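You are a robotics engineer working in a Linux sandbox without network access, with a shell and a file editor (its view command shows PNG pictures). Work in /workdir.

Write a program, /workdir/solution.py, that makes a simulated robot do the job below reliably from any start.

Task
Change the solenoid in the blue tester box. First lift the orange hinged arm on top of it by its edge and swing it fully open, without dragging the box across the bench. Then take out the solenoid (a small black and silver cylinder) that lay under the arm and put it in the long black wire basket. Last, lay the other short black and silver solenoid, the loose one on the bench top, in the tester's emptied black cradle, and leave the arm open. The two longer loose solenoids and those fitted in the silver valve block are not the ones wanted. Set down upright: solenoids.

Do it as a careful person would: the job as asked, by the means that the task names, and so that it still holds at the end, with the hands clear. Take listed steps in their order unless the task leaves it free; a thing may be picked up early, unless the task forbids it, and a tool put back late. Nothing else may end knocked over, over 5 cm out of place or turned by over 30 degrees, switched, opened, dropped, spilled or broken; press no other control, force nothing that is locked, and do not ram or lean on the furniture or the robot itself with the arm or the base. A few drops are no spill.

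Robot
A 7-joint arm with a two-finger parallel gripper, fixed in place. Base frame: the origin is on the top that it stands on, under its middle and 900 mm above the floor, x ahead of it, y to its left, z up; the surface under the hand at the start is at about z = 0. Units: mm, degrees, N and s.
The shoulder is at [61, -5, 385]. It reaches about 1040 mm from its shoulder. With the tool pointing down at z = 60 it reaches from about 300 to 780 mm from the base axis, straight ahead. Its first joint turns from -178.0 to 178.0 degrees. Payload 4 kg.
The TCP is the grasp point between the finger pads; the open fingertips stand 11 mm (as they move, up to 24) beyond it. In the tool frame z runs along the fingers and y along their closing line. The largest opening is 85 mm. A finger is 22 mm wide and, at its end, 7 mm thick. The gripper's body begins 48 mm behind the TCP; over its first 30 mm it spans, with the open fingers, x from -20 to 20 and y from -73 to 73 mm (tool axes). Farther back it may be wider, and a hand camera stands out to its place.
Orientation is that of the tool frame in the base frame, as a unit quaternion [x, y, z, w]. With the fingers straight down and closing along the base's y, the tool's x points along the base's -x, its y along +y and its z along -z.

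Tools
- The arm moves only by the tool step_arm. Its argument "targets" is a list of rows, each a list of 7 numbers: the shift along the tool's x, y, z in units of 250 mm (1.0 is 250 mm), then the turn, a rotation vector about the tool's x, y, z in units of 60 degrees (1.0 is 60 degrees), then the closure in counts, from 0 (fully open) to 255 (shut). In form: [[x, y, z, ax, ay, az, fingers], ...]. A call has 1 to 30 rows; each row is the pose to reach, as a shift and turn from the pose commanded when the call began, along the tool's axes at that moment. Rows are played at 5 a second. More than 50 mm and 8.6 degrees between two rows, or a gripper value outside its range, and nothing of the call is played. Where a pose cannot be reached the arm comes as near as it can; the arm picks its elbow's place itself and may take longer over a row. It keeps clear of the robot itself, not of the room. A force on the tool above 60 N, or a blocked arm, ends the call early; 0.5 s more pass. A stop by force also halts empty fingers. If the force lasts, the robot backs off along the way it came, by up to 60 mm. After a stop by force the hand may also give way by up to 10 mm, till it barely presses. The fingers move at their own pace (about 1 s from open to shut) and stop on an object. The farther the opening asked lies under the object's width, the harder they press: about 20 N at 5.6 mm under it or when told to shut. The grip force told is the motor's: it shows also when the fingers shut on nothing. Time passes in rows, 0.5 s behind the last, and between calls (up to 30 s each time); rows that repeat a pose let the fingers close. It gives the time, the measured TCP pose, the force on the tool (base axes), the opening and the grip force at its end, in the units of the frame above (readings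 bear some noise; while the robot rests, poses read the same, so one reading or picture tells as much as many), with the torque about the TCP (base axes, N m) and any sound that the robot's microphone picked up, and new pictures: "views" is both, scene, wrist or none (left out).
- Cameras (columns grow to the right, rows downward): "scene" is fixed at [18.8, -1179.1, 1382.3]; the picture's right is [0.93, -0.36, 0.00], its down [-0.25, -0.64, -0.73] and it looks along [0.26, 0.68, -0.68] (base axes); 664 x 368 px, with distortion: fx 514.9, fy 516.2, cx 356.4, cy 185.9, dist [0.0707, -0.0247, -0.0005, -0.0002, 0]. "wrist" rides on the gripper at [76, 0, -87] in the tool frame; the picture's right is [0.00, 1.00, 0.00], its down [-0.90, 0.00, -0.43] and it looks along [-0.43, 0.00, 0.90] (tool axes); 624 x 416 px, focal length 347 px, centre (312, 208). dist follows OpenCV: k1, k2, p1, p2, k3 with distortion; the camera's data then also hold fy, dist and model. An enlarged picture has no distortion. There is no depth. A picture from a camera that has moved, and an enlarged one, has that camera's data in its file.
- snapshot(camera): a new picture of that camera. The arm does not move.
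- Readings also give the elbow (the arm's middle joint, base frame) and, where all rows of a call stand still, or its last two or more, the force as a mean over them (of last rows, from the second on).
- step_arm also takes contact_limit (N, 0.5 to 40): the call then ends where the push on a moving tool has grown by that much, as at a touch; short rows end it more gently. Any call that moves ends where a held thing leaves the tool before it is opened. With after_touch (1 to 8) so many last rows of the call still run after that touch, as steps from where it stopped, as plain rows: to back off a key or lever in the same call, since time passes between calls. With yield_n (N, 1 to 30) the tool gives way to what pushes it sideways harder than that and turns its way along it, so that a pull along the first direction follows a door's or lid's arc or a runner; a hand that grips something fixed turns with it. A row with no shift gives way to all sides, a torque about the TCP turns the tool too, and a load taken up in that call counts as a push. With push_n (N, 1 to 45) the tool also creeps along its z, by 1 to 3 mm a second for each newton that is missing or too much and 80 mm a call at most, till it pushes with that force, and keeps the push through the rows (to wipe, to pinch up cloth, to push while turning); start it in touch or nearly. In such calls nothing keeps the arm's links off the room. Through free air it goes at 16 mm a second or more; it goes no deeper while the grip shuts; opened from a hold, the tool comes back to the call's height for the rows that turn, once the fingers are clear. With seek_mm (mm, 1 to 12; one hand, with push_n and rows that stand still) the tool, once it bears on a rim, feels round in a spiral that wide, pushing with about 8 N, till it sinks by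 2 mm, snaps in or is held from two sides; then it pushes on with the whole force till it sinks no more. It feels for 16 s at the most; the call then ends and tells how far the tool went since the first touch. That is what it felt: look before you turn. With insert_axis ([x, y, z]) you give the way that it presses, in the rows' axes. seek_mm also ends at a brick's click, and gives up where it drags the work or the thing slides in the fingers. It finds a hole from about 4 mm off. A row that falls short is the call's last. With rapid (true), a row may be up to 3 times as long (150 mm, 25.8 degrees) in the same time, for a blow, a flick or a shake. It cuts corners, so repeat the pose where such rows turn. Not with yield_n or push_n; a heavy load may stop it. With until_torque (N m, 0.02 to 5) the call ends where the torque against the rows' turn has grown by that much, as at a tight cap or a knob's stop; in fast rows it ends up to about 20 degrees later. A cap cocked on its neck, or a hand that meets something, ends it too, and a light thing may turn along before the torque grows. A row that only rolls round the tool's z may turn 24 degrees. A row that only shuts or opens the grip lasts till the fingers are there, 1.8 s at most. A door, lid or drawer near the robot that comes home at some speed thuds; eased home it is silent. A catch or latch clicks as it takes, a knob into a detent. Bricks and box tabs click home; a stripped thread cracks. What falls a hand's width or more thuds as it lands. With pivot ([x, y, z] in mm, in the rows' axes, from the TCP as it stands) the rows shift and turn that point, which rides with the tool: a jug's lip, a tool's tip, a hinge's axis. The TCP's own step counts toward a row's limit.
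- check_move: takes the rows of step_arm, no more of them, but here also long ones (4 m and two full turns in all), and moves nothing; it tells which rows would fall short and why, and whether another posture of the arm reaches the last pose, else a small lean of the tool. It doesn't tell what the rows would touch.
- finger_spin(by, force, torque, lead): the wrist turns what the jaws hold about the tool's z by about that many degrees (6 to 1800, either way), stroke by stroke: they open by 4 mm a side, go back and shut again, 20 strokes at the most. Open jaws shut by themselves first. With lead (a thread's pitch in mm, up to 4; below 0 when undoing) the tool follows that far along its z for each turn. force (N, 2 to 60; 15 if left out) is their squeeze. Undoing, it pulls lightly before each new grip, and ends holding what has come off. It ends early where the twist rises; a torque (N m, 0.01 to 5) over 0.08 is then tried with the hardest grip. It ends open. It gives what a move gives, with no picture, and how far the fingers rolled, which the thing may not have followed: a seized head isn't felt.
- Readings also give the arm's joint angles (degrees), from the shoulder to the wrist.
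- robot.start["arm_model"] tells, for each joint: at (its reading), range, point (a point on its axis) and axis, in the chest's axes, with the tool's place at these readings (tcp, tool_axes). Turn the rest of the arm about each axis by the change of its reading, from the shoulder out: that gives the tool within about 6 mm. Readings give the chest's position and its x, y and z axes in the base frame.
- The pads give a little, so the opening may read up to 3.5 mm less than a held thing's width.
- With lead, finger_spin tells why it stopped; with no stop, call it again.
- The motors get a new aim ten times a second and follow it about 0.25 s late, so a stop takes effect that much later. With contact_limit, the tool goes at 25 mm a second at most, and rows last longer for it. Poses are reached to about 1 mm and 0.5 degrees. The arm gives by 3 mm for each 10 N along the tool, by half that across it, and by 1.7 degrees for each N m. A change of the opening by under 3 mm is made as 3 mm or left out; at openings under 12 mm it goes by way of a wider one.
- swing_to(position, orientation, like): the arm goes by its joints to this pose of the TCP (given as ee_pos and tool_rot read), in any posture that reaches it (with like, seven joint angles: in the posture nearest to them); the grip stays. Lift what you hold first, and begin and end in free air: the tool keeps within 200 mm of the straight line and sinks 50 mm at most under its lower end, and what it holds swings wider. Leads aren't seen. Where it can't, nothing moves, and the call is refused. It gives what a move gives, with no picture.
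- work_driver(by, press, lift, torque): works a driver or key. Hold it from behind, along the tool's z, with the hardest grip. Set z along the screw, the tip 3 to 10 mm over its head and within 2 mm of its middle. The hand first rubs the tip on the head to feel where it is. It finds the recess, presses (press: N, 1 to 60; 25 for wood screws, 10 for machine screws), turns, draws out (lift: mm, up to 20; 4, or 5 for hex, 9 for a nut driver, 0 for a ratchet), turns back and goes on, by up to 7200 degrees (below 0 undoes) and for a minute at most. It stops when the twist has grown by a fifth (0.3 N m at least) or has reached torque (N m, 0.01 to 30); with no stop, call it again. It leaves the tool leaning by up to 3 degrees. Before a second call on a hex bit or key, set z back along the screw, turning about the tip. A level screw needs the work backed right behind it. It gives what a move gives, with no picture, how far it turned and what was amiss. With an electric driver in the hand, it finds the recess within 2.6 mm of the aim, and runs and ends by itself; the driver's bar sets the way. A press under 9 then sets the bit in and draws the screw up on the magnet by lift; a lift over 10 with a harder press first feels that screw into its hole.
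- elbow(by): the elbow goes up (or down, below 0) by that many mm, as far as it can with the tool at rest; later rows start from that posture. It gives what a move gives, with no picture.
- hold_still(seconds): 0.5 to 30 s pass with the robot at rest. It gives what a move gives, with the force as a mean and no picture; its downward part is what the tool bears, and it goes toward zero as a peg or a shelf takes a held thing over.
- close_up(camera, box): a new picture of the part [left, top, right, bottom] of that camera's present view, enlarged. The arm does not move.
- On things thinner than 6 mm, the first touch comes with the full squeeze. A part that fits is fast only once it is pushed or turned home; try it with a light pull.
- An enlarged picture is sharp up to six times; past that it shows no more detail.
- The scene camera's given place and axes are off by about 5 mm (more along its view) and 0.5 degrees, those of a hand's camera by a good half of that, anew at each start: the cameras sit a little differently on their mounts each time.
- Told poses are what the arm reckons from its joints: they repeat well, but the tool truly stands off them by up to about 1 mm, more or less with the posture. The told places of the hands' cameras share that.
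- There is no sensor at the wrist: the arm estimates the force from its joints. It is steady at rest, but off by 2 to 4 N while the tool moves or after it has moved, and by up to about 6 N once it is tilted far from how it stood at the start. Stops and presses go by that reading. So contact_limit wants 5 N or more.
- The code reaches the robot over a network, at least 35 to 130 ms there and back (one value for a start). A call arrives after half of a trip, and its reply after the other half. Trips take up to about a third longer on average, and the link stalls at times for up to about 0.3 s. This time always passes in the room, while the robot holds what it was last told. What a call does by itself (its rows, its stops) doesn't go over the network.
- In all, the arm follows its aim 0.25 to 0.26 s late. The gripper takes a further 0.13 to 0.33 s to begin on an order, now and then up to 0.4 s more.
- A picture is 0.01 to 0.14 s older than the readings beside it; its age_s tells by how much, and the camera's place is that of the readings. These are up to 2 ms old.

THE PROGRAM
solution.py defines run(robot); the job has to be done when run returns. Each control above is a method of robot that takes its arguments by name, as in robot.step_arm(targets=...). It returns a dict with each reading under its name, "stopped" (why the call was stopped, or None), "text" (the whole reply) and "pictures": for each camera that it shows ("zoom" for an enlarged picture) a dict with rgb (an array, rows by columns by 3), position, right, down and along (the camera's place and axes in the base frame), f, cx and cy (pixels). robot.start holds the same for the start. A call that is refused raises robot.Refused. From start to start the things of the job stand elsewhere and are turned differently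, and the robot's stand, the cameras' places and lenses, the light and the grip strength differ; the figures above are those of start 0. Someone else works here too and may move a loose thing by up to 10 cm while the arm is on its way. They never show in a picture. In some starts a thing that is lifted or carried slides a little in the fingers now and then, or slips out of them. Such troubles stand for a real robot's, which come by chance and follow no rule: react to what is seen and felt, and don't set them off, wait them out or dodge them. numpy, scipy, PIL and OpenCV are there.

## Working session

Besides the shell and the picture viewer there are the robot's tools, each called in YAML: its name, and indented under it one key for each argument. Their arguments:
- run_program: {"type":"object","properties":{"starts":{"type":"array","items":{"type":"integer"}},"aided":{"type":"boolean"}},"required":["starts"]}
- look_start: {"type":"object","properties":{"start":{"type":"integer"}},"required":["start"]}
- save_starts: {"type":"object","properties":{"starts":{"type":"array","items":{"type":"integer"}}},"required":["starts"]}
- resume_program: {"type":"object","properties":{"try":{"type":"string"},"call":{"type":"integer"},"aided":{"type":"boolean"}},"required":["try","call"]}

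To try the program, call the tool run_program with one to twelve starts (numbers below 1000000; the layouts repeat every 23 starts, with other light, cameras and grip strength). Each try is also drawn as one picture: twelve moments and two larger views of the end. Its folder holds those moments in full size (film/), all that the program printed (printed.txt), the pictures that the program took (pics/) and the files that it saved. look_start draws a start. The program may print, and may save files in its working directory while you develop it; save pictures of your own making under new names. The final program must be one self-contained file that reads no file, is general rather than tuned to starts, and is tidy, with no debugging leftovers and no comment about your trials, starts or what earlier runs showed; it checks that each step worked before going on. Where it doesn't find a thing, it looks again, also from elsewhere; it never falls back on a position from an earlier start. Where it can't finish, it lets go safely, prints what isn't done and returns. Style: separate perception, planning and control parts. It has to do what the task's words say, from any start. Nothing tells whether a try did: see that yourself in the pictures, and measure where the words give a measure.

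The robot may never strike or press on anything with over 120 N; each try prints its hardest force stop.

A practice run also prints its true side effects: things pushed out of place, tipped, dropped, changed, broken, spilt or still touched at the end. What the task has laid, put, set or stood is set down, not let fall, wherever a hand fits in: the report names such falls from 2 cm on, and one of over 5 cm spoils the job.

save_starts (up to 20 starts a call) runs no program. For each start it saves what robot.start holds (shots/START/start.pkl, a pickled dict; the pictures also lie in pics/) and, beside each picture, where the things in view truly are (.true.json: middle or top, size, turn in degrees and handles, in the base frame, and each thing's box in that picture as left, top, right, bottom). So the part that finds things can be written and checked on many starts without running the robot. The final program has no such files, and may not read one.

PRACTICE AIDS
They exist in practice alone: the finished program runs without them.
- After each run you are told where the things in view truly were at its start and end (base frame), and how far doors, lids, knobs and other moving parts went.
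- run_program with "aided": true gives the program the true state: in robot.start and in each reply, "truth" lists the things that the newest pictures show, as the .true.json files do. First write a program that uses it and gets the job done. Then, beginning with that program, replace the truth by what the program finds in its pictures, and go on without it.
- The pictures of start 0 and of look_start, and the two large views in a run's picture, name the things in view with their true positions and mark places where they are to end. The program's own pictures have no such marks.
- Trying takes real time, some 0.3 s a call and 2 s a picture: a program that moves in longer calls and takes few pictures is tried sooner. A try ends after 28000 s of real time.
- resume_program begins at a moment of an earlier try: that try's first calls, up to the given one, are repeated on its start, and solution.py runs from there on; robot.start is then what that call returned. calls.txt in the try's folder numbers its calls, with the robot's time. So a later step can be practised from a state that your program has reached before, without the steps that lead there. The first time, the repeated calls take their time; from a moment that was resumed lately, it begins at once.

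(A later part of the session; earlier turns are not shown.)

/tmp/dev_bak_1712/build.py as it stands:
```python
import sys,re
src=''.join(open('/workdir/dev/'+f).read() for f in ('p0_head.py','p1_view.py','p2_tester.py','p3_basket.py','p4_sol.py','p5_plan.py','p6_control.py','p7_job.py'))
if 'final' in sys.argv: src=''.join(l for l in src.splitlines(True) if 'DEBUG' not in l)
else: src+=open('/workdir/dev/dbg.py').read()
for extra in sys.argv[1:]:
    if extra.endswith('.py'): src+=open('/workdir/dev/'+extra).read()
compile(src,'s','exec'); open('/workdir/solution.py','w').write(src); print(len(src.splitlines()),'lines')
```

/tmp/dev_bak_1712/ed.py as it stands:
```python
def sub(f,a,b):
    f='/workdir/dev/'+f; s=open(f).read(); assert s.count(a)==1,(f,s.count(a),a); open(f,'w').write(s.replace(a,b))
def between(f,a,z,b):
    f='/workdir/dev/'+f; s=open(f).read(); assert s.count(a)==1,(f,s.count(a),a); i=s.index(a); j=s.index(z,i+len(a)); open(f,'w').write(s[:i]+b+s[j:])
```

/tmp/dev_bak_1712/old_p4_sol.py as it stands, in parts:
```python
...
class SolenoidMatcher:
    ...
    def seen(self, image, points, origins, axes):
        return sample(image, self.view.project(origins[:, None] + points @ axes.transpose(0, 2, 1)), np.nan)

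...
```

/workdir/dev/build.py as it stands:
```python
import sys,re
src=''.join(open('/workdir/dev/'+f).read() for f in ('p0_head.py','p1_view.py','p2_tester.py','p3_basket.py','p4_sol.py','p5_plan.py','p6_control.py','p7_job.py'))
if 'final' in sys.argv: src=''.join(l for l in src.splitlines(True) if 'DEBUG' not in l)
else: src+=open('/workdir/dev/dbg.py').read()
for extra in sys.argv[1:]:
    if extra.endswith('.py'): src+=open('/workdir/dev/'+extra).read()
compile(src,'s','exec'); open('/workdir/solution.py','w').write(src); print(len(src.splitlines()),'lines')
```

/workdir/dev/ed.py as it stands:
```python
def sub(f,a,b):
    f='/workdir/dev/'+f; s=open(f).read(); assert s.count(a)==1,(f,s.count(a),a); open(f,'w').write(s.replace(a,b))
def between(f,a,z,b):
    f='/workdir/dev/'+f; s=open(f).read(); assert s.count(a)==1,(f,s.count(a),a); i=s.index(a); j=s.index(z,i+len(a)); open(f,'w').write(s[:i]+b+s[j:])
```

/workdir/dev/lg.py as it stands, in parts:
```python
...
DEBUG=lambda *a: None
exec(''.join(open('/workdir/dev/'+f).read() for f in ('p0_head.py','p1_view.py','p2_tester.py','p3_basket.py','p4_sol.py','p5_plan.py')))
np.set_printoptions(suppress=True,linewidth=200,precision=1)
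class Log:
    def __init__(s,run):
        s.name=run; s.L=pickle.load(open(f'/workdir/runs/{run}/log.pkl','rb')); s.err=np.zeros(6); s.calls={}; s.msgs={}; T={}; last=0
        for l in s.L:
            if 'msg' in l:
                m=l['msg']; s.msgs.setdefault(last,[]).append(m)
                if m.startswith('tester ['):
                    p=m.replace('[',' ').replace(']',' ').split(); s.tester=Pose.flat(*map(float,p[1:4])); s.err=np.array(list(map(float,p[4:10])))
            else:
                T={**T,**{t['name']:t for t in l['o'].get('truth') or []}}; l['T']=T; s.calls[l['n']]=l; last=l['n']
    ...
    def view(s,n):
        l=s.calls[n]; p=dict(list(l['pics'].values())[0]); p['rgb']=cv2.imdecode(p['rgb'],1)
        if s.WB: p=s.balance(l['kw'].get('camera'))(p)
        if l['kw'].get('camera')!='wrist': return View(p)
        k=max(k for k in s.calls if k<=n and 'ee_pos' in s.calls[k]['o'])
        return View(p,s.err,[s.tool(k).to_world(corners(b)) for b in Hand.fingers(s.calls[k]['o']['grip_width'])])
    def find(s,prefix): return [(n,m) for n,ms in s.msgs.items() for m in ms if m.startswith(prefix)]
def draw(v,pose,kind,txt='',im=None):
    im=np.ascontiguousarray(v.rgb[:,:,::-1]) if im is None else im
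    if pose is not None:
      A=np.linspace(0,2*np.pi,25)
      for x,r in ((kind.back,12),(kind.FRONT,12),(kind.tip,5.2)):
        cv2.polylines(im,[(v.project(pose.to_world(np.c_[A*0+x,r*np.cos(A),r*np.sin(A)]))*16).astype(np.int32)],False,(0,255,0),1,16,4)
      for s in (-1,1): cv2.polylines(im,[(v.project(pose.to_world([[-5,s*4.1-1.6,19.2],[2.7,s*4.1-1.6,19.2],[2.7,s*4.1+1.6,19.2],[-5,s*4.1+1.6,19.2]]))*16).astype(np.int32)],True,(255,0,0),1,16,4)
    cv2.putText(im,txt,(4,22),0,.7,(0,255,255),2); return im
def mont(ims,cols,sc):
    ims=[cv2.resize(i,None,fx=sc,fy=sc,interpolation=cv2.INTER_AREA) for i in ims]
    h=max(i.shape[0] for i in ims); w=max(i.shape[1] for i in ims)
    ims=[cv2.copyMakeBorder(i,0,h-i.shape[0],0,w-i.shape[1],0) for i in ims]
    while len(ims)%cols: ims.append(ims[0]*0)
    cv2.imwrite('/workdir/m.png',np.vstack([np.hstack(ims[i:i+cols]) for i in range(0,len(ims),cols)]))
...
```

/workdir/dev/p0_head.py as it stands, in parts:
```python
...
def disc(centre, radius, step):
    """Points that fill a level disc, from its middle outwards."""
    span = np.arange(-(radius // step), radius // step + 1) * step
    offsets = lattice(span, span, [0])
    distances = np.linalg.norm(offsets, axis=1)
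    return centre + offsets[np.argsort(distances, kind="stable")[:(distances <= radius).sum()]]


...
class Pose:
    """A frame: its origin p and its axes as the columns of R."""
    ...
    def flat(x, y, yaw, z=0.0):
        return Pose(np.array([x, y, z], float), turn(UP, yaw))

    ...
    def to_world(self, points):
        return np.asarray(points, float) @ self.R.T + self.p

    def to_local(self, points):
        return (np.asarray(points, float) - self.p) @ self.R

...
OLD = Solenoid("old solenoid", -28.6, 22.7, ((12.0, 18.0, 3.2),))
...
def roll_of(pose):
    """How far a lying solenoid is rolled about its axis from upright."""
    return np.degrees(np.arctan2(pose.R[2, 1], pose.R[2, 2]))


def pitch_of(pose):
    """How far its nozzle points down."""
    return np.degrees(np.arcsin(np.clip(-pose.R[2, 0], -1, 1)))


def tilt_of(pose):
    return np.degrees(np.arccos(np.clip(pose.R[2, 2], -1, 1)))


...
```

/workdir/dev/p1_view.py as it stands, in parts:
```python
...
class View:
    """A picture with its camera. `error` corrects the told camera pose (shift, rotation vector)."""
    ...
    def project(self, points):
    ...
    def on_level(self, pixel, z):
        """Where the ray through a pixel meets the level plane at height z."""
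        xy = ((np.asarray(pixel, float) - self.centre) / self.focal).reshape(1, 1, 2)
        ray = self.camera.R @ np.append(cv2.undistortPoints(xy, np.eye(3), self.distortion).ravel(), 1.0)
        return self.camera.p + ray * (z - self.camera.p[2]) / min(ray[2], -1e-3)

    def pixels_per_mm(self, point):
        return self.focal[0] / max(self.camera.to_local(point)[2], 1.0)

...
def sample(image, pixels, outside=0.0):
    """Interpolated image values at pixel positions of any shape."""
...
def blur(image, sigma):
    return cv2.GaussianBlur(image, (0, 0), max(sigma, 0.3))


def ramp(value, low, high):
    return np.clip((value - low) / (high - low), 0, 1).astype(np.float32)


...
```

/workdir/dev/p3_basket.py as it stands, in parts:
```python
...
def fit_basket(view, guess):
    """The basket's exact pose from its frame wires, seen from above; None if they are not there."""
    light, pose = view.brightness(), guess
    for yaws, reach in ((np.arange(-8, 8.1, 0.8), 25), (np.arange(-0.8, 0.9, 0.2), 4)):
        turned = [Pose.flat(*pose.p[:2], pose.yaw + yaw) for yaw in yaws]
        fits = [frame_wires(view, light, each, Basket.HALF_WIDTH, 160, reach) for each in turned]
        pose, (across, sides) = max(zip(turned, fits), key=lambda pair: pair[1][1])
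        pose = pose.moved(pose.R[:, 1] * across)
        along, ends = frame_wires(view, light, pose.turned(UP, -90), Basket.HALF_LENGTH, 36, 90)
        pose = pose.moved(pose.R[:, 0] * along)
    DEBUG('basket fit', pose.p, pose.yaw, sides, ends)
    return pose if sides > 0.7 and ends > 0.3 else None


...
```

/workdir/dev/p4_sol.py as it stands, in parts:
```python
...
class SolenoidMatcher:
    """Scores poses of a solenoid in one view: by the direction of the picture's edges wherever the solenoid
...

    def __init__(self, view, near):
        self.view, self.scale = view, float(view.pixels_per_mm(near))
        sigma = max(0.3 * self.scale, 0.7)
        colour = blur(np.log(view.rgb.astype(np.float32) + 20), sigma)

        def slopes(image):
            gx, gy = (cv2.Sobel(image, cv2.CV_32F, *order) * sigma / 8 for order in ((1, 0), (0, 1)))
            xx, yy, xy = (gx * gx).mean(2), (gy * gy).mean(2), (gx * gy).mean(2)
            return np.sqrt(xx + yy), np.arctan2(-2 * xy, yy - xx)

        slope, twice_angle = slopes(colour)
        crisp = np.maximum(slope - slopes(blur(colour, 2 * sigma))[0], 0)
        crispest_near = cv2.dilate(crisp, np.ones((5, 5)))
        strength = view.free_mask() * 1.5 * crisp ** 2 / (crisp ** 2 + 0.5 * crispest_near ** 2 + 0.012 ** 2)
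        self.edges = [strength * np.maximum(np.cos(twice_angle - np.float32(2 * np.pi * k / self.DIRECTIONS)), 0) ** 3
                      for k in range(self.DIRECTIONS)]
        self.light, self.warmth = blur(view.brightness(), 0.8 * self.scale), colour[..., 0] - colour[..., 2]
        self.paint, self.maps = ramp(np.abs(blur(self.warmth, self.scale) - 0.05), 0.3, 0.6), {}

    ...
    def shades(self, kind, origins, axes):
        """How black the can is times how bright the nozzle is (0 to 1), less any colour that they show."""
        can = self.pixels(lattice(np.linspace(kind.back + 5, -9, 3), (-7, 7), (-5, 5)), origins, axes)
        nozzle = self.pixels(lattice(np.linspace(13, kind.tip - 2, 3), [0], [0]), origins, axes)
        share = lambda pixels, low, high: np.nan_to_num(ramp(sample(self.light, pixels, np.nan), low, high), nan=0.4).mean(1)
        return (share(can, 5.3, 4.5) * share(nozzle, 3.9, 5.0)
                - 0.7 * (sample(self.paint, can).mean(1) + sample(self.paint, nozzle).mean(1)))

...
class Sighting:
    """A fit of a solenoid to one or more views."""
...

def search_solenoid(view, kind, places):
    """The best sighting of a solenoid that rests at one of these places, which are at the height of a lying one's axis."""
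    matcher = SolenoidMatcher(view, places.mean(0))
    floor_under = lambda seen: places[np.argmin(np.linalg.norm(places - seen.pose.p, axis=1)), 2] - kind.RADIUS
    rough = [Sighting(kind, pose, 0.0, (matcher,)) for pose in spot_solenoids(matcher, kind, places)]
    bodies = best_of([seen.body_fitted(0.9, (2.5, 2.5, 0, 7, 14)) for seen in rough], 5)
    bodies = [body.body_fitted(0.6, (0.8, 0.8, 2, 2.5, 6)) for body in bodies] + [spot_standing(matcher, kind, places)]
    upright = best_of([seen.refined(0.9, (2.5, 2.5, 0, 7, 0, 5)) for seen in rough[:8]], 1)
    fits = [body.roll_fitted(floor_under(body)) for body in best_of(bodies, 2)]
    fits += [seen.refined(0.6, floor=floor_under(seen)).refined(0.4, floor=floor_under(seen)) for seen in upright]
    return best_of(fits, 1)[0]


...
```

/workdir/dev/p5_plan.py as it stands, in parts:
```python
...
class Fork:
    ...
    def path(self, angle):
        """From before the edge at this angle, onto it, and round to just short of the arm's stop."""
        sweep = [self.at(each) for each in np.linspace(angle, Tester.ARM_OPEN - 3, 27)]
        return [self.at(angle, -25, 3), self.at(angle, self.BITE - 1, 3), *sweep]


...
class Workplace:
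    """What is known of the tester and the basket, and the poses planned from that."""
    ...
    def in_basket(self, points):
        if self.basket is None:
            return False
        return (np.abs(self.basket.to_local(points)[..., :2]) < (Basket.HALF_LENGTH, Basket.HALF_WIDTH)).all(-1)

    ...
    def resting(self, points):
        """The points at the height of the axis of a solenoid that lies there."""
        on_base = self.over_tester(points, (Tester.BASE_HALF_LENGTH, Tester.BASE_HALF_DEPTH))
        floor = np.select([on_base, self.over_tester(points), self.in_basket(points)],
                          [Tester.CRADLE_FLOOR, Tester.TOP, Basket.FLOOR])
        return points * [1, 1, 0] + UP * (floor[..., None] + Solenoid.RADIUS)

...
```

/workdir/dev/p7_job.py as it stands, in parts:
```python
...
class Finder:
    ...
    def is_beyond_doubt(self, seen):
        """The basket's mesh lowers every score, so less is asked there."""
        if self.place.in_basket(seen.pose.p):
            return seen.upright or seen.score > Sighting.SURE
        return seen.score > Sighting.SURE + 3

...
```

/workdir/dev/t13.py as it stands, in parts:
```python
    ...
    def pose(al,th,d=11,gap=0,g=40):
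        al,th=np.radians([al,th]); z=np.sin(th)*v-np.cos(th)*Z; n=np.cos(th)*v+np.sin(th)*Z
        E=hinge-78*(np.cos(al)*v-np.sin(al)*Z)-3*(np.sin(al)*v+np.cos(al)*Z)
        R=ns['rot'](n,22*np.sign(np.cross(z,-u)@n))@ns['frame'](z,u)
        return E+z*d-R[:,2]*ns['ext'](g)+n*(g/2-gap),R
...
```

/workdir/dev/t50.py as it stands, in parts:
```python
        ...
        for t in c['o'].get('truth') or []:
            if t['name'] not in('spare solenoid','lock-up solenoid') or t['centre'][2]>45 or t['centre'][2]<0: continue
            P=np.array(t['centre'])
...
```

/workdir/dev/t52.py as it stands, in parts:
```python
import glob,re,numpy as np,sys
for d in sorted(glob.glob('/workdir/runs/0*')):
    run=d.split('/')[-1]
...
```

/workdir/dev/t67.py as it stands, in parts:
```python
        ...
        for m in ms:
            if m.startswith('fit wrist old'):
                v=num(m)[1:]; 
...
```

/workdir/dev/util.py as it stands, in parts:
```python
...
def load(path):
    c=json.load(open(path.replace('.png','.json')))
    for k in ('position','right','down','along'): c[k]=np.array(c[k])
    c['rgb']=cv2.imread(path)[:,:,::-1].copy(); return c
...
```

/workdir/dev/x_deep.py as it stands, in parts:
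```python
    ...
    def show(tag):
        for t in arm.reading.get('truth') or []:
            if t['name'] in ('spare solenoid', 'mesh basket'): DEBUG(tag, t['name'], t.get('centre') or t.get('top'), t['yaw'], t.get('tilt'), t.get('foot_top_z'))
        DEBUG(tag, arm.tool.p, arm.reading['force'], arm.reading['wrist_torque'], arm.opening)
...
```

```bash
cd /workdir/dev; export OMP_NUM_THREADS=1 OPENBLAS_NUM_THREADS=1; cat > mkinb.py <<'E'
from lg import *
import os
old=pickle.load(open('/tmp/inb2.pkl','rb')) if os.path.exists('/tmp/inb2.pkl') else dict(done=set(),pos=[],neg=[])
for d in sorted(glob.glob('/workdir/runs/0*')):
    run=os.path.basename(d)
    if run in old['done'] or int(run[:3])<14 or run[:3]=='020' or not os.path.exists(d+'/log.pkl') or os.path.getsize(d+'/log.pkl')>8e8: continue
    old['done'].add(run)
    try: L=Log(run); L.tester
    except Exception as e: continue
    if not any(c['T'] for c in L.calls.values()): continue
    W=Workplace(None); W.tester=L.tester; fits=L.find('basket fit')
    for n,m in L.find('fit wrist old'):
        b=[x for x in fits if x[0]<=n]
        if not b: continue
        p=b[-1][1].replace('[',' ').replace(']',' ').split(); W.basket=Pose.flat(float(p[2]),float(p[3]),float(p[5]))
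        c=L.calls[n]; t=c['T'].get('spare solenoid')
        if t is None or not W.in_basket(np.array(t['centre'])): continue
        try: v=L.view(n)
        except Exception as e: print(run,e); break
        px=v.project(np.array(t['centre'])); s=v.pixels_per_mm(np.array(t['centre']))
        pic=dict(v.picture); pic['rgb']=cv2.imencode('.png',pic['rgb'])[1]
        case=dict(run=run,n=n,t=t,pic=pic,err=L.err,hand=v.hand,basket=(W.basket.p,W.basket.R),tester=(W.tester.p,W.tester.R))
        if (px>32*s).all() and (px<v.size-32*s).all(): old['pos'].append(case)
        elif (px<-30*s).any() or (px>v.size+30*s).any(): old['neg'].append(case)
pickle.dump(old,open('/tmp/inb2.pkl','wb')); print(len(old['pos']),len(old['neg']))
import collections; print(collections.Counter(c['t']['tilt']//15*15 for c in old['pos'])); print(collections.Counter(c['run'] for c in old['pos']))
E
time python mkinb.py
```

```text
170 433
Counter({0: 100, 90: 26, 105: 22, 30: 18, 60: 4})
Counter({'025_start0': 29, '039_start9': 11, '028_start4': 10, '039_start11': 10, '039_start13': 9, '039_start5': 6, '044_start184': 6, '039_start21': 5, '039_start14': 4, '039_start16': 4, '039_start22': 4, '017_start0': 3, '039_start1': 3, '039_start4': 3, '028_start12': 2, '028_start2': 2, '040_start14': 2, '040_start16': 2, '040_start2': 2, '040_start22': 2, '015_start0': 1, '015_start10': 1, '015_start3': 1, '015_start7': 1, '016_start1': 1, '016_start13': 1, '016_start2': 1, '016_start4': 1, '016_start7': 1, '016_start8': 1, '017_start10': 1, '017_start11': 1, '017_start14': 1, '017_start16': 1, '017_start18': 1, '017_start19': 1, '017_start6': 1, '018_start11': 1, '018_start16': 1, '018_start17': 1, '018_start19': 1, '018_start3': 1, '018_start33': 1, '025_start12': 1, '025_start13': 1, '025_start5': 1, '025_start9':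 1, '026_start0': 1, '026_start1': 1, '026_start3': 1, '026_start8': 1, '028_start10': 1, '028_start5': 1, '028_start9': 1, '038_start1010': 1, '038_start1011': 1, '038_start1024': 1, '038_start1039': 1, '038_start1058': 1, '038_start1079': 1, '038_start1084': 1, '038_start1087': 1, '038_start1126': 1, '038_start1130': 1, '038_start1132': 1, '038_start154': 1, '039_start3': 1, '040_start1': 1, '040_start11': 1, '040_start15': 1, '040_start5': 1})
real	0m36.438s
user	0m29.103s
sys	0m3.635s
```

```bash
cd /workdir/dev; export OMP_NUM_THREADS=1 OPENBLAS_NUM_THREADS=1; cat > binb.py <<'E'
from lg import *
import multiprocessing as mp, os
if os.environ.get('X'): exec(open(os.environ['X']).read())
D=pickle.load(open('/tmp/inb2.pkl','rb'))
import collections
cnt=collections.Counter(); pos=[]
for c in D['pos']:
    key=(c['run'],tuple(c['t']['centre']),c['t']['tilt']); cnt[key]+=1
    if cnt[key]<=(6 if c['run'][:3]>='044' else 2 if c['t']['tilt']>10 else 1): pos.append(c)
neg=D['neg'][::11]
def view(c):
    p=dict(c['pic']); p['rgb']=cv2.imdecode(p['rgb'],1); return View(p,c['err'],c['hand'])
def wp(c):
    W=Workplace(None); W.basket=Pose(*c['basket']); W.tester=Pose(*c['tester']); return W
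def one(a):
    i,c=a; v=view(c); W=wp(c); r=np.random.default_rng(i)
    mid=np.array(c['t']['centre'],float)+np.r_[r.uniform(-15,15,2),0] if i<len(pos) else v.on_level(v.size/2,16.5)
    t=time.time(); s=search_solenoid(v,OLD,W.resting(disc(mid,35,3)))
    return np.linalg.norm((s.pose.to_world(OLD.middle)-c['t']['centre'])[:2]),abs(tilt_of(s.pose)-c['t']['tilt']),s.score,time.time()-t,s.pose.p,s.pose.R
if __name__=='__main__':
    with mp.Pool(2) as P: R=P.map(one,list(enumerate(pos+neg)),2)
    pickle.dump(R,open(f'/tmp/binb_{sys.argv[1]}.pkl','wb')); A=np.array([r[:4] for r in R]); a,b=A[:len(pos)],A[len(pos):]
    ok=(a[:,0]<8)&(a[:,2]>26)&(a[:,1]<13)
    print('pos',len(pos),'ok',ok.sum(),'wrong>26',((~ok)&(a[:,2]>26)).sum(),'ok scores',np.percentile(a[ok,2],(0,5,25,50,100)),'| neg',len(neg),'>26',(b[:,2]>26).sum(),np.sort(b[:,2])[-5:],'t',A[:,3].mean().round(2))
    for i in np.where(~ok)[0]: c=pos[i]; print(i,c['run'],c['n'],wp(c).basket.to_local(c['t']['centre']),c['t']['tilt'],a[i,:3])
E
time python binb.py base
```

```text
pos 92 ok 80 wrong>26 11 ok scores [27.9 32.2 37.3 40.  48.1] | neg 40 >26 3 [25.3 25.8 27.5 29.6 31.4] t 1.75
55 039_start1 51 [-5.2 11.4 15. ] 108 [ 2.4 19.3 45. ]
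56 039_start1 53 [-5.2 11.4 15. ] 108 [ 2.1 19.4 41.1]
58 039_start13 66 [-160.9   28.7   30. ] 90 [11.7 60.5 19.4]
62 039_start16 98 [-14.1  29.1  15. ] 108 [ 3.4 22.5 34. ]
63 039_start16 100 [-14.1  29.1  15. ] 108 [ 3.3 22.5 32.1]
65 039_start22 67 [60.6 -6.8 15. ] 108 [ 4.  18.4 34.7]
66 039_start22 71 [60.6 -6.8 15. ] 108 [ 3.7 17.7 32.9]
68 039_start4 60 [30.1 29.6 15. ] 108 [ 4.4 17.8 37.4]
69 039_start4 68 [30.1 29.6 15. ] 108 [ 3.8 27.6 40.6]
71 039_start5 62 [ -4.2 -25.2  15. ] 108 [ 2.8 14.4 31.5]
72 039_start9 53 [-2.2 15.1 16. ] 90 [19.6  2.1 26.1]
91 044_start184 25 [-36.4 -23.8  16. ] 90 [ 2.8 80.6 30.5]
real	1m57.677s
user	3m29.052s
sys	0m3.975s
```

```bash
cd /workdir/dev; export OMP_NUM_THREADS=1 OPENBLAS_NUM_THREADS=1; cat > sinb.py <<'E'
from binb import *
R=pickle.load(open(f'/tmp/binb_{sys.argv[1]}.pkl','rb')); ims=[]
for i in map(int,sys.argv[2].split(',')):
    c=(pos+neg)[i]; v=view(c); P=Pose(*R[i][4:6]); im=draw(v,P,OLD); px=v.project(P.to_world(OLD.middle)); h=int(45*v.pixels_per_mm(P.p))
    im=cv2.getRectSubPix(im,(2*h,2*h),tuple(map(float,px))); im=cv2.resize(im,(380,380),interpolation=cv2.INTER_CUBIC)
    cv2.putText(im,f'{i} r{roll_of(P):.0f} p{pitch_of(P):.0f} s{R[i][2]:.0f} T{c["t"]["tilt"]}',(4,22),0,.7,(0,255,255),2); ims.append(im)
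mont(ims,4,1)
E
python sinb.py base 55,62,65,68,69,71,72,58
```

```text
(no output)
```

View /workdir/m.png

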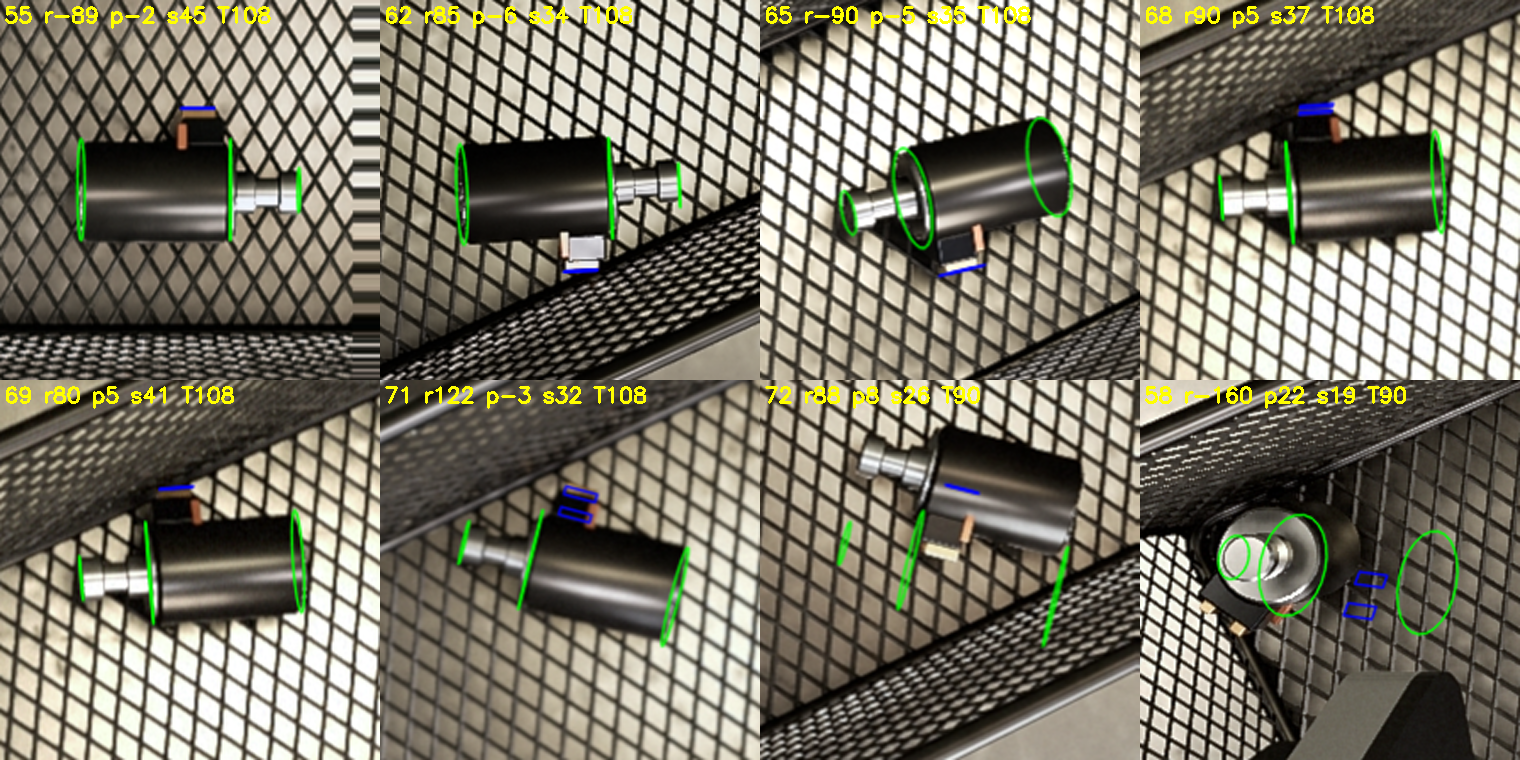

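```bash
cd /workdir/dev; export OMP_NUM_THREADS=1 OPENBLAS_NUM_THREADS=1; cat > t83.py <<'E'
from binb import *
ims=[];ims2=[]
for i in (55,62,68,71,72,58,91,3):
    c=pos[i]; v=view(c); P=np.array(c['t']['centre'],float); sc=v.pixels_per_mm(P); px=v.project(P); h=int(55*sc)
    sigma=max(0.3*sc,0.7); L=blur(np.log(v.rgb.astype(np.float32)+20),sigma).mean(2)
    gx,gy=(cv2.Sobel(L,cv2.CV_32F,*o)*sigma/8 for o in ((1,0),(0,1)))
    xx,yy,xy=(blur(a,1.3*sc) for a in (gx*gx,gy*gy,gx*gy))
    m=np.sqrt(np.maximum((xx+yy)/2-np.hypot((xx-yy)/2,xy),0))
    cr=lambda im: cv2.resize(cv2.getRectSubPix(im,(2*h,2*h),tuple(map(float,px))),(250,250))
    print(i,sc,np.percentile(m,(5,25,50,75)).round(3)*100, m[int(px[1]),int(px[0])]*100)
    ims+=[cr(np.ascontiguousarray(v.rgb[:,:,::-1])),cv2.cvtColor(cr((ramp(m,0.015,0.05)*255).astype(np.uint8)),8)]
mont(ims,6,1)
E
python t83.py
```

```text
55 2.3104975055786965 [0.2 1.9 5.5 7.9] 0.6277114
62 2.358974171636212 [0.2 0.5 5.5 9.2] 0.7093025218515373
68 2.3123180739204647 [0.4 0.9 4.6 6.8] 1.5972009
71 2.3814884593356216 [0.2 1.4 4.1 6.1] 0.8066007766514341
72 2.3097333632393307 [0.3 1.  5.2 8.7] 1.2374926
58 2.5577960831731703 [ 0.3  0.9  5.5 10.1] 6.281021152988819
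91 2.800891563152453 [ 0.3  4.6  7.2 10.3] 1.131281353296268
3 2.8124744744569017 [0.3 1.2 5.8 8.5] 15.617487597771133
```

View /workdir/m.png

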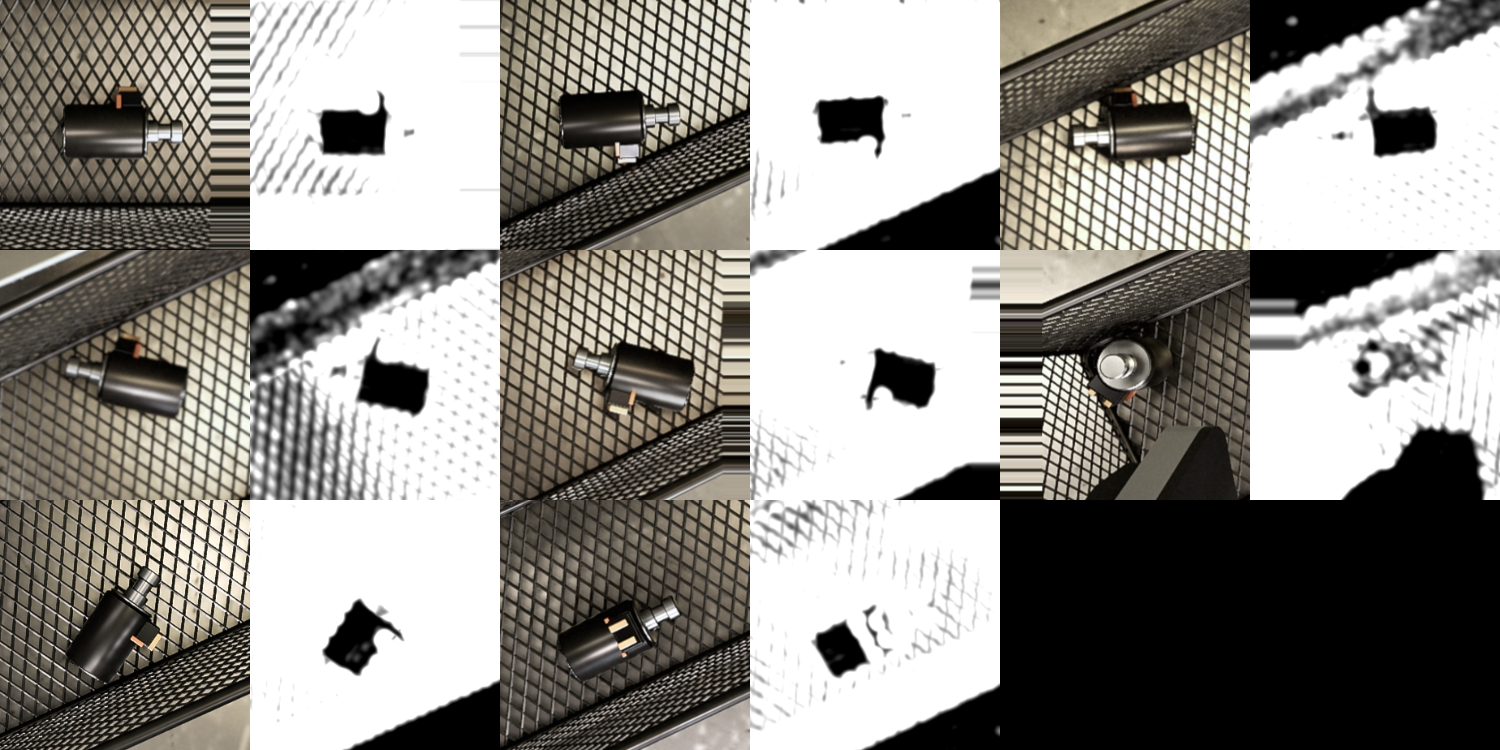

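```bash
cd /workdir/dev; export OMP_NUM_THREADS=1 OPENBLAS_NUM_THREADS=1; cp p4_sol.py /tmp/p4_before_mesh.py; cat > e.py <<'E'
from ed import *
f='p4_sol.py'
sub(f,'''        def slopes(image):
            gx, gy = (cv2.Sobel(image, cv2.CV_32F, *order) * sigma / 8 for order in ((1, 0), (0, 1)))
            xx, yy, xy = (gx * gx).mean(2), (gy * gy).mean(2), (gx * gy).mean(2)
            return np.sqrt(xx + yy), np.arctan2(-2 * xy, yy - xx)

        slope, twice_angle = slopes(colour)
        crisp = np.maximum(slope - slopes(blur(colour, 2 * sigma))[0], 0)
''','''        def slope_products(image):
            gx, gy = (cv2.Sobel(image, cv2.CV_32F, *order) * sigma / 8 for order in ((1, 0), (0, 1)))
            return (gx * gx).mean(2), (gy * gy).mean(2), (gx * gy).mean(2)

        xx, yy, xy = slope_products(colour)
        twice_angle = np.arctan2(-2 * xy, yy - xx)
        crisp = np.maximum(np.sqrt(xx + yy) - np.sqrt(sum(slope_products(blur(colour, 2 * sigma))[:2])), 0)
''')
sub(f,'''        self.light, self.warmth =''','''        xx, yy, xy = (blur(each, 1.3 * self.scale) for each in (xx, yy, xy))
        self.mesh = ramp(np.sqrt(np.maximum((xx + yy) / 2 - np.hypot((xx - yy) / 2, xy), 0)), 0.02, 0.05) * on_mesh
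        self.light, self.warmth =''')
sub(f,'def __init__(self, view, near):','def __init__(self, view, near, on_mesh=False):')
sub(f,'''        """How black the can is times how bright the nozzle is (0 to 1), less any colour that they show."""''',
'''        """How black the can is times how bright the nozzle is (0 to 1), less any colour or criss-cross that they show."""''')
sub(f,'''        return (share(can, 5.3, 4.5) * share(nozzle, 3.9, 5.0)
''','''        return (share(can, 5.3, 4.5) * share(nozzle, 3.9, 5.0) - sample(self.mesh, can[:, :8]).mean(1)
''')
sub(f,'def search_solenoid(view, kind, places):','def search_solenoid(view, kind, places, on_mesh=True):')
sub(f,'matcher = SolenoidMatcher(view, places.mean(0))','matcher = SolenoidMatcher(view, places.mean(0), on_mesh)')
E
python e.py; sed -i 's/(a\[:,1\]<13)/(a[:,1]<np.array([25 if c["t"]["tilt"]>80 else 13 for c in pos]))/' binb.py; time python binb.py mesh
```

```text
pos 92 ok 89 wrong>26 1 ok scores [28.3 32.1 35.4 39.4 48. ] | neg 40 >26 3 [25.3 25.8 26.4 27.8 31.4] t 1.67
58 039_start13 66 [-160.9   28.7   30. ] 90 [ 5.4  0.2 22.9]
59 039_start13 69 [-160.9   28.7   30. ] 90 [ 5.8  1.9 21.9]
69 039_start4 68 [30.1 29.6 15. ] 108 [ 3.8 27.8 40.5]
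real	1m52.133s
user	3m26.345s
sys	0m3.474s
```

```bash
cd /workdir/dev; export OMP_NUM_THREADS=1 OPENBLAS_NUM_THREADS=1; python - <<'E'
import pickle,numpy as np
R=pickle.load(open('/tmp/binb_mesh.pkl','rb')); s=np.array([r[2] for r in R]); print(92+np.argsort(-s[92:])[:5]); print(np.argsort(s[:92])[:8], np.sort(s[:92])[:8])
open('/tmp/ids','w').write(','.join(map(str,list(92+np.argsort(-s[92:])[:4])+list(np.argsort(s[:92])[2:6]))))
E
python sinb.py mesh $(cat /tmp/ids)
```

```text
[125 109 103 122 129]
[59 58 40 64 70 39 63 72] [21.89712962 22.85093998 28.32803418 29.86322934 31.20471717 31.50529804
 32.07218021 32.19180152]
```

View /workdir/m.png

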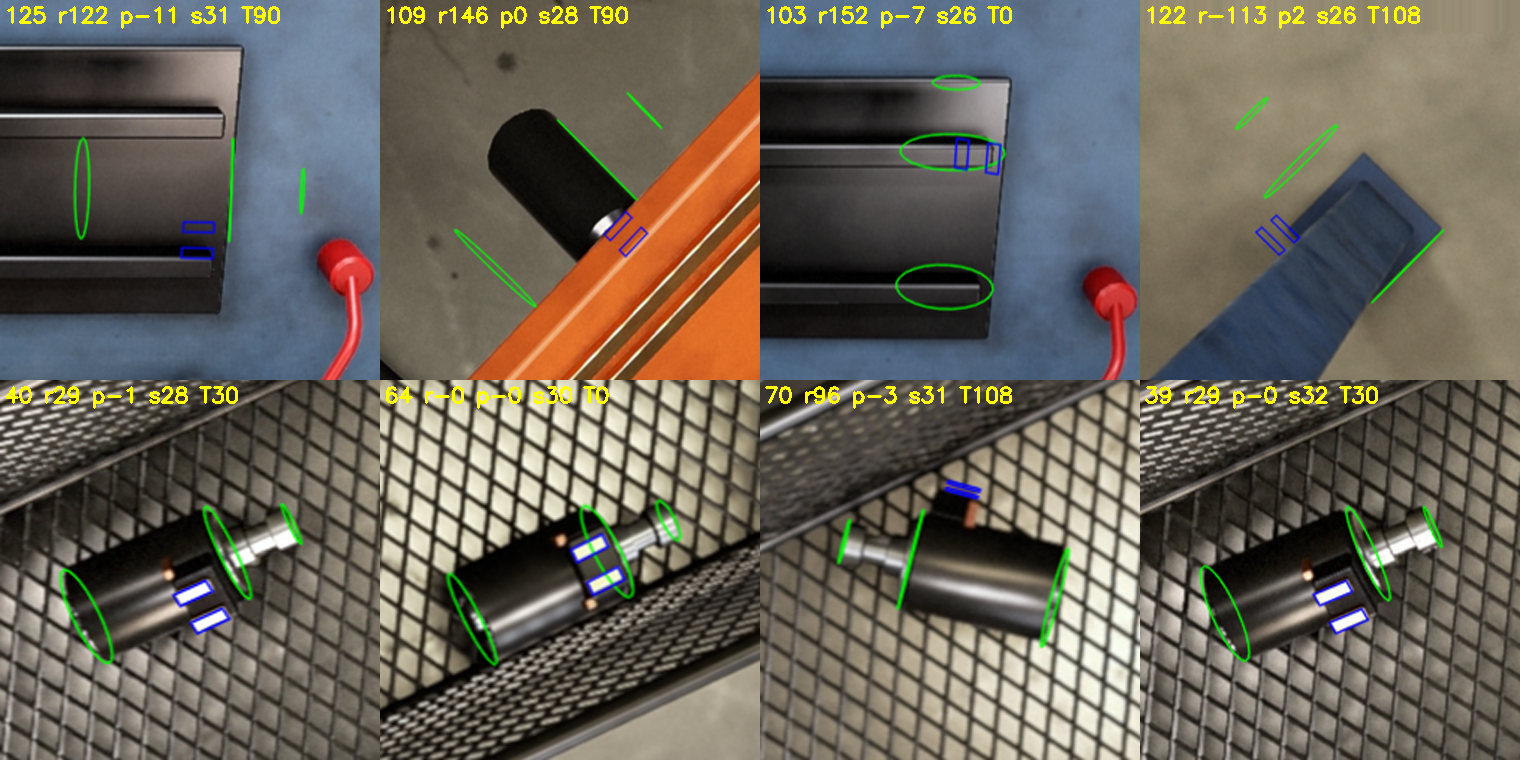

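```bash
cd /workdir/dev; export OMP_NUM_THREADS=1 OPENBLAS_NUM_THREADS=1; cat > e.py <<'E'
from ed import *
f='p7_job.py'
sub(f,'''            return seen.upright or seen.score > Sighting.SURE
''','''            return seen.score > Sighting.LIKELY + 2
''')
E
python e.py; echo 042 184 > which.txt; python build.py res2.py
```

```text
2304 lines
```

resume_program:
  try: "042_start184"
  call: 61
  aided: true

```text
start 184: the program ran to its end; ended at 186 s after 41 calls; force stops 0; side effects: none; picture: runs/045_start184/film.png
truly, at the start (base frame, mm): probe arm middle [456.0, 215.0, 115.0], turned to 0.1 degrees (shut -9.0, open 106.0); spare solenoid middle [444.0, 192.0, 94.0], turned -45.0 degrees; lock-up solenoid middle [335.0, -179.0, 16.0], turned -96.0 degrees; tester cradle top [438.0, 198.0, 79.0], turned -45.0 degrees; solenoid tester middle [438.0, 198.0, 60.0], turned -45.0 degrees; bath lid middle [205.0, 502.0, 205.0], turned -45.0 degrees; ultrasonic bath plug middle [419.0, 632.0, 270.0], turned -45.0 degrees; solenoid tester plug middle [617.0, 434.0, 200.0], turned -45.0 degrees; ultrasonic bath middle [205.0, 502.0, 93.0], turned -45.0 degrees; funnel middle [170.0, 156.0, 63.0], turned -45.0 degrees; ultrasonic bath cord middle [376.0, 615.0, 68.0]; solenoid tester cord middle [558.0, 370.0, 38.0]
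truly, at the end (base frame, mm): probe arm middle [494.0, 253.0, 152.0], turned to 106.0 degrees (shut -9.0, open 106.0); spare solenoid middle [757.0, -26.0, 19.0], turned 26.0 degrees; mesh basket top [802.0, -22.0, 5.0], turned 174.0 degrees; lock-up solenoid middle [335.0, -179.0, 16.0], turned -96.0 degrees; tester cradle top [438.0, 198.0, 79.0], turned -45.0 degrees; solenoid tester middle [438.0, 198.0, 60.0], turned -45.0 degrees; mesh basket middle [802.0, -22.0, 72.0], turned 174.0 degrees; valve body bolt middle [637.0, -158.0, 4.0], turned 175.0 degrees; valve body bolt middle [632.0, -173.0, 4.0], turned 178.0 degrees; valve body bolt middle [629.0, -193.0, 4.0], turned -156.0 degrees; valve body bolt middle [631.0, -205.0, 4.0], turned 176.0 degrees; spacer sleeve middle [588.0, -223.0, 4.0], turned -45.0 degrees; filter cover middle [1130.0, -190.0, 263.0], turned -51.0 degrees; ring pliers middle [617.0, -342.0, 6.0], turned -45.0 degrees; pliers handle middle [641.0, -385.0, 6.0], turned to -0.0 degrees (shut 0.0, open 24.0)
truly, parts that move: probe arm turns from -9 (shut) to 106 (open) degrees: 0.1 at the start, 0.1 to 106 on the way, 106 at the end; pliers handle turns from 0 (shut) to 24 (open) degrees: -0 at the start, -0 to -0 on the way, -0 at the end
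Done: the old solenoid is in the basket, the new one in the cradle, and the orange arm is open.
```

```bash
cd /workdir/dev; cat ../runs/045_start184/debug.txt
```

```text
   truth spare [764.0 -42.0 16.0] 24.0 tilt 90 [4.0 28.0]
   truth lock- [335.0 -179.0 16.0] -96.0 tilt 0 [0.0 31.0]
tester [438.7 197.8] -44.5 [0.8 1.2 -4.0 -0.2 0.2 0.0] 0.09
  #3 t=None snapshot scene
  #5 t=None snapshot wrist
basket fit [803.1 -22.7 0.0] 174.0 1.32 0.94
  #9 t=None close_up wrist
fit wrist old 35 [739.9 -24.6 23.9] 115.3 7.95 178.7 23.8
  #11 t=None snapshot scene
  #12 t=None close_up scene
fit scene old 24 [656.0 -20.1 24.2] -66.6 4.97 174.5 6.57
  #13 t=None close_up scene
fit scene old 24 [765.3 4.9 16.9] -65.7 4.17 -3.76 10.7
  #14 t=None close_up scene
fit scene old 24 [608.5 9.5 21.4] 89.7 -20.6 147.8 17.4
  #15 t=None close_up scene
fit scene old 24 [656.7 -95.9 16.3] -9.07 0.14 -128.8 15.6
  #16 t=None snapshot wrist
  #17 t=None close_up wrist
fit wrist old 50 [751.8 -19.8 21.0] 111.1 7.58 -127.9 25.3
  #18 t=None close_up wrist
fit wrist old 50 [661.0 26.2 23.9] -3.36 17.6 -175.8 6.27
  #19 t=None close_up wrist
fit wrist old 50 [741.6 -41.0 24.3] -158.6 1.65 -149.4 18.6
  #20 t=None close_up wrist
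fit wrist old 50 [760.2 68.1 20.0] 173.8 11.4 167.5 17.1
  #21 t=None close_up wrist
fit wrist old 50 [765.6 -37.4 20.4] 25.8 -7.89 78.9 34.3
  #22 t=None close_up wrist
fit wrist old 50 [677.4 -95.0 19.9] 173.9 -0.95 167.9 14.0
  #23 t=None close_up wrist
fit wrist old 50 [688.8 76.8 12.4] 174.6 2.40 -12.1 12.4
  #24 t=None close_up wrist
fit wrist old 50 [765.5 -37.5 20.2] 26.1 -7.49 80.6 35.5
  #25 t=None close_up wrist
fit wrist old 50 [760.6 68.0 20.0] 174.2 11.1 167.6 15.1
  #26 t=None close_up wrist
fit wrist old 50 [563.0 7.8 19.9] -96.9 1.45 -167.4 16.7
  #27 t=None close_up wrist
fit wrist old 50 [856.8 11.3 24.0] -69.4 -2.69 -176.4 14.1
  #29 t=None close_up wrist
fit wrist old 35 [764.9 -38.3 16.6] 24.8 -0.39 84.5 35.6
  stroke 0.00 0 1 [0.2 0.2 -10.5 -24.9 9.3] 0.11
stroke short 1.30 [-1.1 -1.5 2.1] 0.00
pressed [0.4 -0.5 1.8] [-3.0 -1.9 4.3]
   truth spare [756.0 -24.0 20.0] 25.0 tilt 7 [3.0 36.0]
stroked [-0.1 -0.2 -0.5] [-2.2 0.1 2.8] 35.7
   truth spare [757.0 -26.0 19.0] 26.0 tilt 0 [4.0 35.0]
  #40 t=None close_up wrist
fit wrist old 35 [759.7 -25.2 16.6] 26.4 -0.33 -0.14 42.4
```

```bash
cd /workdir/dev; for s in 178 183 176; do echo $s; grep -n "left the tool" ../runs/042_start$s/calls.txt | cut -c1-200; done; sed -n 55,66p ../runs/042_start178/calls.txt | cut -c1-160; echo 042 178 > which.txt; ls ../shots | tr '\n' ' ' | cut -c1-600
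```

```text
178
183
176
55 105.8 s close_up
56 110.3 s step_arm
57 110.3 s snapshot
58 110.6 s close_up
59 117.2 s step_arm
60 117.2 s close_up
61 121.7 s step_arm
62 125.6 s step_arm
63 130.4 s step_arm
64 134.5 s step_arm
65 134.6 s close_up
66 135.9 s step_arm
0 1 10 1000 1001 1002 1003 1004 1005 1006 1007 1008 1009 1010 1011 1012 1013 1014 1015 1016 1017 1018 1019 1020 1021 1022 1023 1024 1025 1026 1027 1028 1029 1030 1031 1032 1033 1034 1035 1036 1037 1038 1039 1040 1041 1042 1043 1044 1045 1046 1047 1048 1049 1050 1051 1052 1053 1054 1055 1056 1057 1058 1059 1060 1061 1062 1063 1064 1065 1066 1067 1068 1069 1070 1071 1072 1073 1074 1075 1076 1077 1078 1079 1080 1081 1082 1083 1084 1085 1086 1087 1088 1089 1090 1091 1092 1093 1094 1095 1096 1097 1098 1099 11 1100 1101 1102 1103 1104 1105 1106 1107 1108 1109 1110 1111 1112 1113 1114 1115 1116 1117 
```

resume_program:
  try: "042_start178"
  call: 60
  aided: true

```text
start 178: the program ran to its end; ended at 137 s after 10 calls; force stops 0; side effects: none; picture: runs/046_start178/film.png
truly, at the start (base frame, mm): probe arm middle [526.0, 74.0, 115.0], turned to 0.1 degrees (shut -9.0, open 106.0); spare solenoid middle [515.0, 51.0, 94.0], turned -45.0 degrees; mesh basket top [969.0, -99.0, 5.0], turned -46.0 degrees; lock-up solenoid middle [327.0, -241.0, 16.0], turned -25.0 degrees; tester cradle top [509.0, 57.0, 79.0], turned -45.0 degrees; solenoid tester middle [509.0, 57.0, 60.0], turned -45.0 degrees; bath lid middle [276.0, 361.0, 205.0], turned -45.0 degrees; solenoid tester plug middle [688.0, 292.0, 200.0], turned -45.0 degrees; tester on key middle [480.0, -29.0, 35.0], slid to -0.0 (shut 0.0, open 2.0); ultrasonic bath plug middle [490.0, 490.0, 270.0], turned -45.0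 degrees; test key middle [509.0, -57.0, 35.0], slid to -0.0 (shut 0.0, open 2.0); bath heat key middle [280.0, 224.0, 45.0], slid to -0.0 (shut 0.0, open 2.0)
truly, at the end (base frame, mm): probe arm middle [564.0, 112.0, 152.0], turned to 106.0 degrees (shut -9.0, open 106.0); spare solenoid middle [891.0, -1.0, 15.0], turned -78.0 degrees; mesh basket top [968.0, -98.0, 5.0], turned -46.0 degrees; lock-up solenoid middle [327.0, -241.0, 16.0], turned -25.0 degrees; tester cradle top [509.0, 57.0, 79.0], turned -45.0 degrees; solenoid tester middle [509.0, 57.0, 60.0], turned -45.0 degrees; mesh basket middle [968.0, -98.0, 72.0], turned -46.0 degrees; solenoid tester plug middle [688.0, 292.0, 200.0], turned -45.0 degrees; valve body bolt middle [708.0, -300.0, 4.0], turned 175.0 degrees; test key middle [509.0, -57.0, 35.0], slid to -0.0 (shut 0.0, open 2.0); valve body bolt middle [703.0, -314.0, 4.0], turned 178.0 degrees; solenoid tester cord middle [629.0, 228.0, 38.0]; valve body bolt middle [699.0, -334.0, 4.0], turned -156.0 degrees; tester on key middle [480.0, -29.0, 35.0], slid to -0.0 (shut 0.0, open 2.0); valve body bolt middle [701.0, -346.0, 4.0], turned 176.0 degrees
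truly, parts that move: probe arm turns from -9 (shut) to 106 (open) degrees: 0.1 at the start, 0.1 to 106 on the way, 106 at the end; tester on key slides from 0 (shut) to 2 (open) mm: -0 at the start, -0 to -0 on the way, -0 at the end; test key slides from 0 (shut) to 2 (open) mm: -0 at the start, -0 to -0 on the way, -0 at the end; bath heat key slides from 0 (shut) to 2 (open) mm: -0 at the start, -0 to -0 on the way, -0 at the end; bath start key slides from 0 (shut) to 2 (open) mm: -0 at the start, -0 to -0 on the way, -0 at the end
Not done: turn the old solenoid upright (it lies in the basket where the hand cannot take it).
```

```bash
cd /workdir/dev; export OMP_NUM_THREADS=1 OPENBLAS_NUM_THREADS=1; cat ../runs/046_start178/debug.txt; python lg.py 2 1 046_start178:5,9
```

```text
   truth spare [891.0 -1.0 15.0] -78.0 tilt 108 [-1.0 31.0]
   truth lock- [327.0 -241.0 16.0] -25.0 tilt 0 [0.0 31.0]
tester [509.4 55.8] -45.0 [-3.2 0.3 -2.4 -0.5 -0.1 -0.0] 0.05
  #3 t=None snapshot scene
  #5 t=None snapshot wrist
basket fit [968.9 -99.2 0.0] 134.4 1.08 0.81
  #9 t=None close_up wrist
fit wrist old 35 [888.0 -4.3 16.4] -77.7 0.02 -99.8 38.0
  stroke 0.00 0 1 [-0.5 0.6 30.4 -24.4 6.8] 122.6
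  stroke 0.00 0 -1 [-2.4 1.5 30.2 -23.9 7.3] 112.2
  stroke 0.00 60 1 [-0.7 -8.2 28.3 -16.4 4.9] 90.2
  stroke 0.00 60 -1 [-0.8 -8.4 27.7 -16.1 4.3] 77.1
  stroke 0.00 85.0 1 [-1.3 -13.5 25.0 -16.7 5.0] 90.3
  stroke 0.00 85.0 -1 [-2.8 -13.2 25.1 -15.7 5.4] 74.0
  stroke 30.0 0 1 [-0.4 0.4 30.4 -24.2 10.0] 114.5
  stroke 30.0 0 -1 [-1.9 0.9 30.1 -24.0 11.1] 101.6
  stroke 30.0 60 1 [-0.7 -5.9 28.9 -17.0 0.9] 73.6
  stroke 30.0 60 -1 [-0.4 -7.6 29.7 -16.4 8.8] 61.4
  stroke 30.0 85.0 1 [-5.2 -12.6 24.6 -15.2 8.3] 61.2
  stroke 30.0 85.0 -1 [-5.0 -12.5 24.9 -15.9 8.9] 47.1
  stroke 60.0 0 1 [0.2 0.7 30.6 -24.0 11.1] 107.6
  stroke 60.0 0 -1 [-6.1 3.5 30.0 -22.3 13.6] 96.3
  stroke 60.0 60 1 [-1.1 -5.8 29.5 -16.6 5.2] 47.0
  stroke 60.0 60 -1 [-3.6 -6.9 28.6 -16.0 12.3] 35.0
  stroke 60.0 85.0 1 [-5.3 -11.5 24.4 -16.1 7.1] 41.3
  stroke 60.0 85.0 -1 [-4.6 -12.0 24.4 -15.6 8.1] 26.5
grasp inf None None
```

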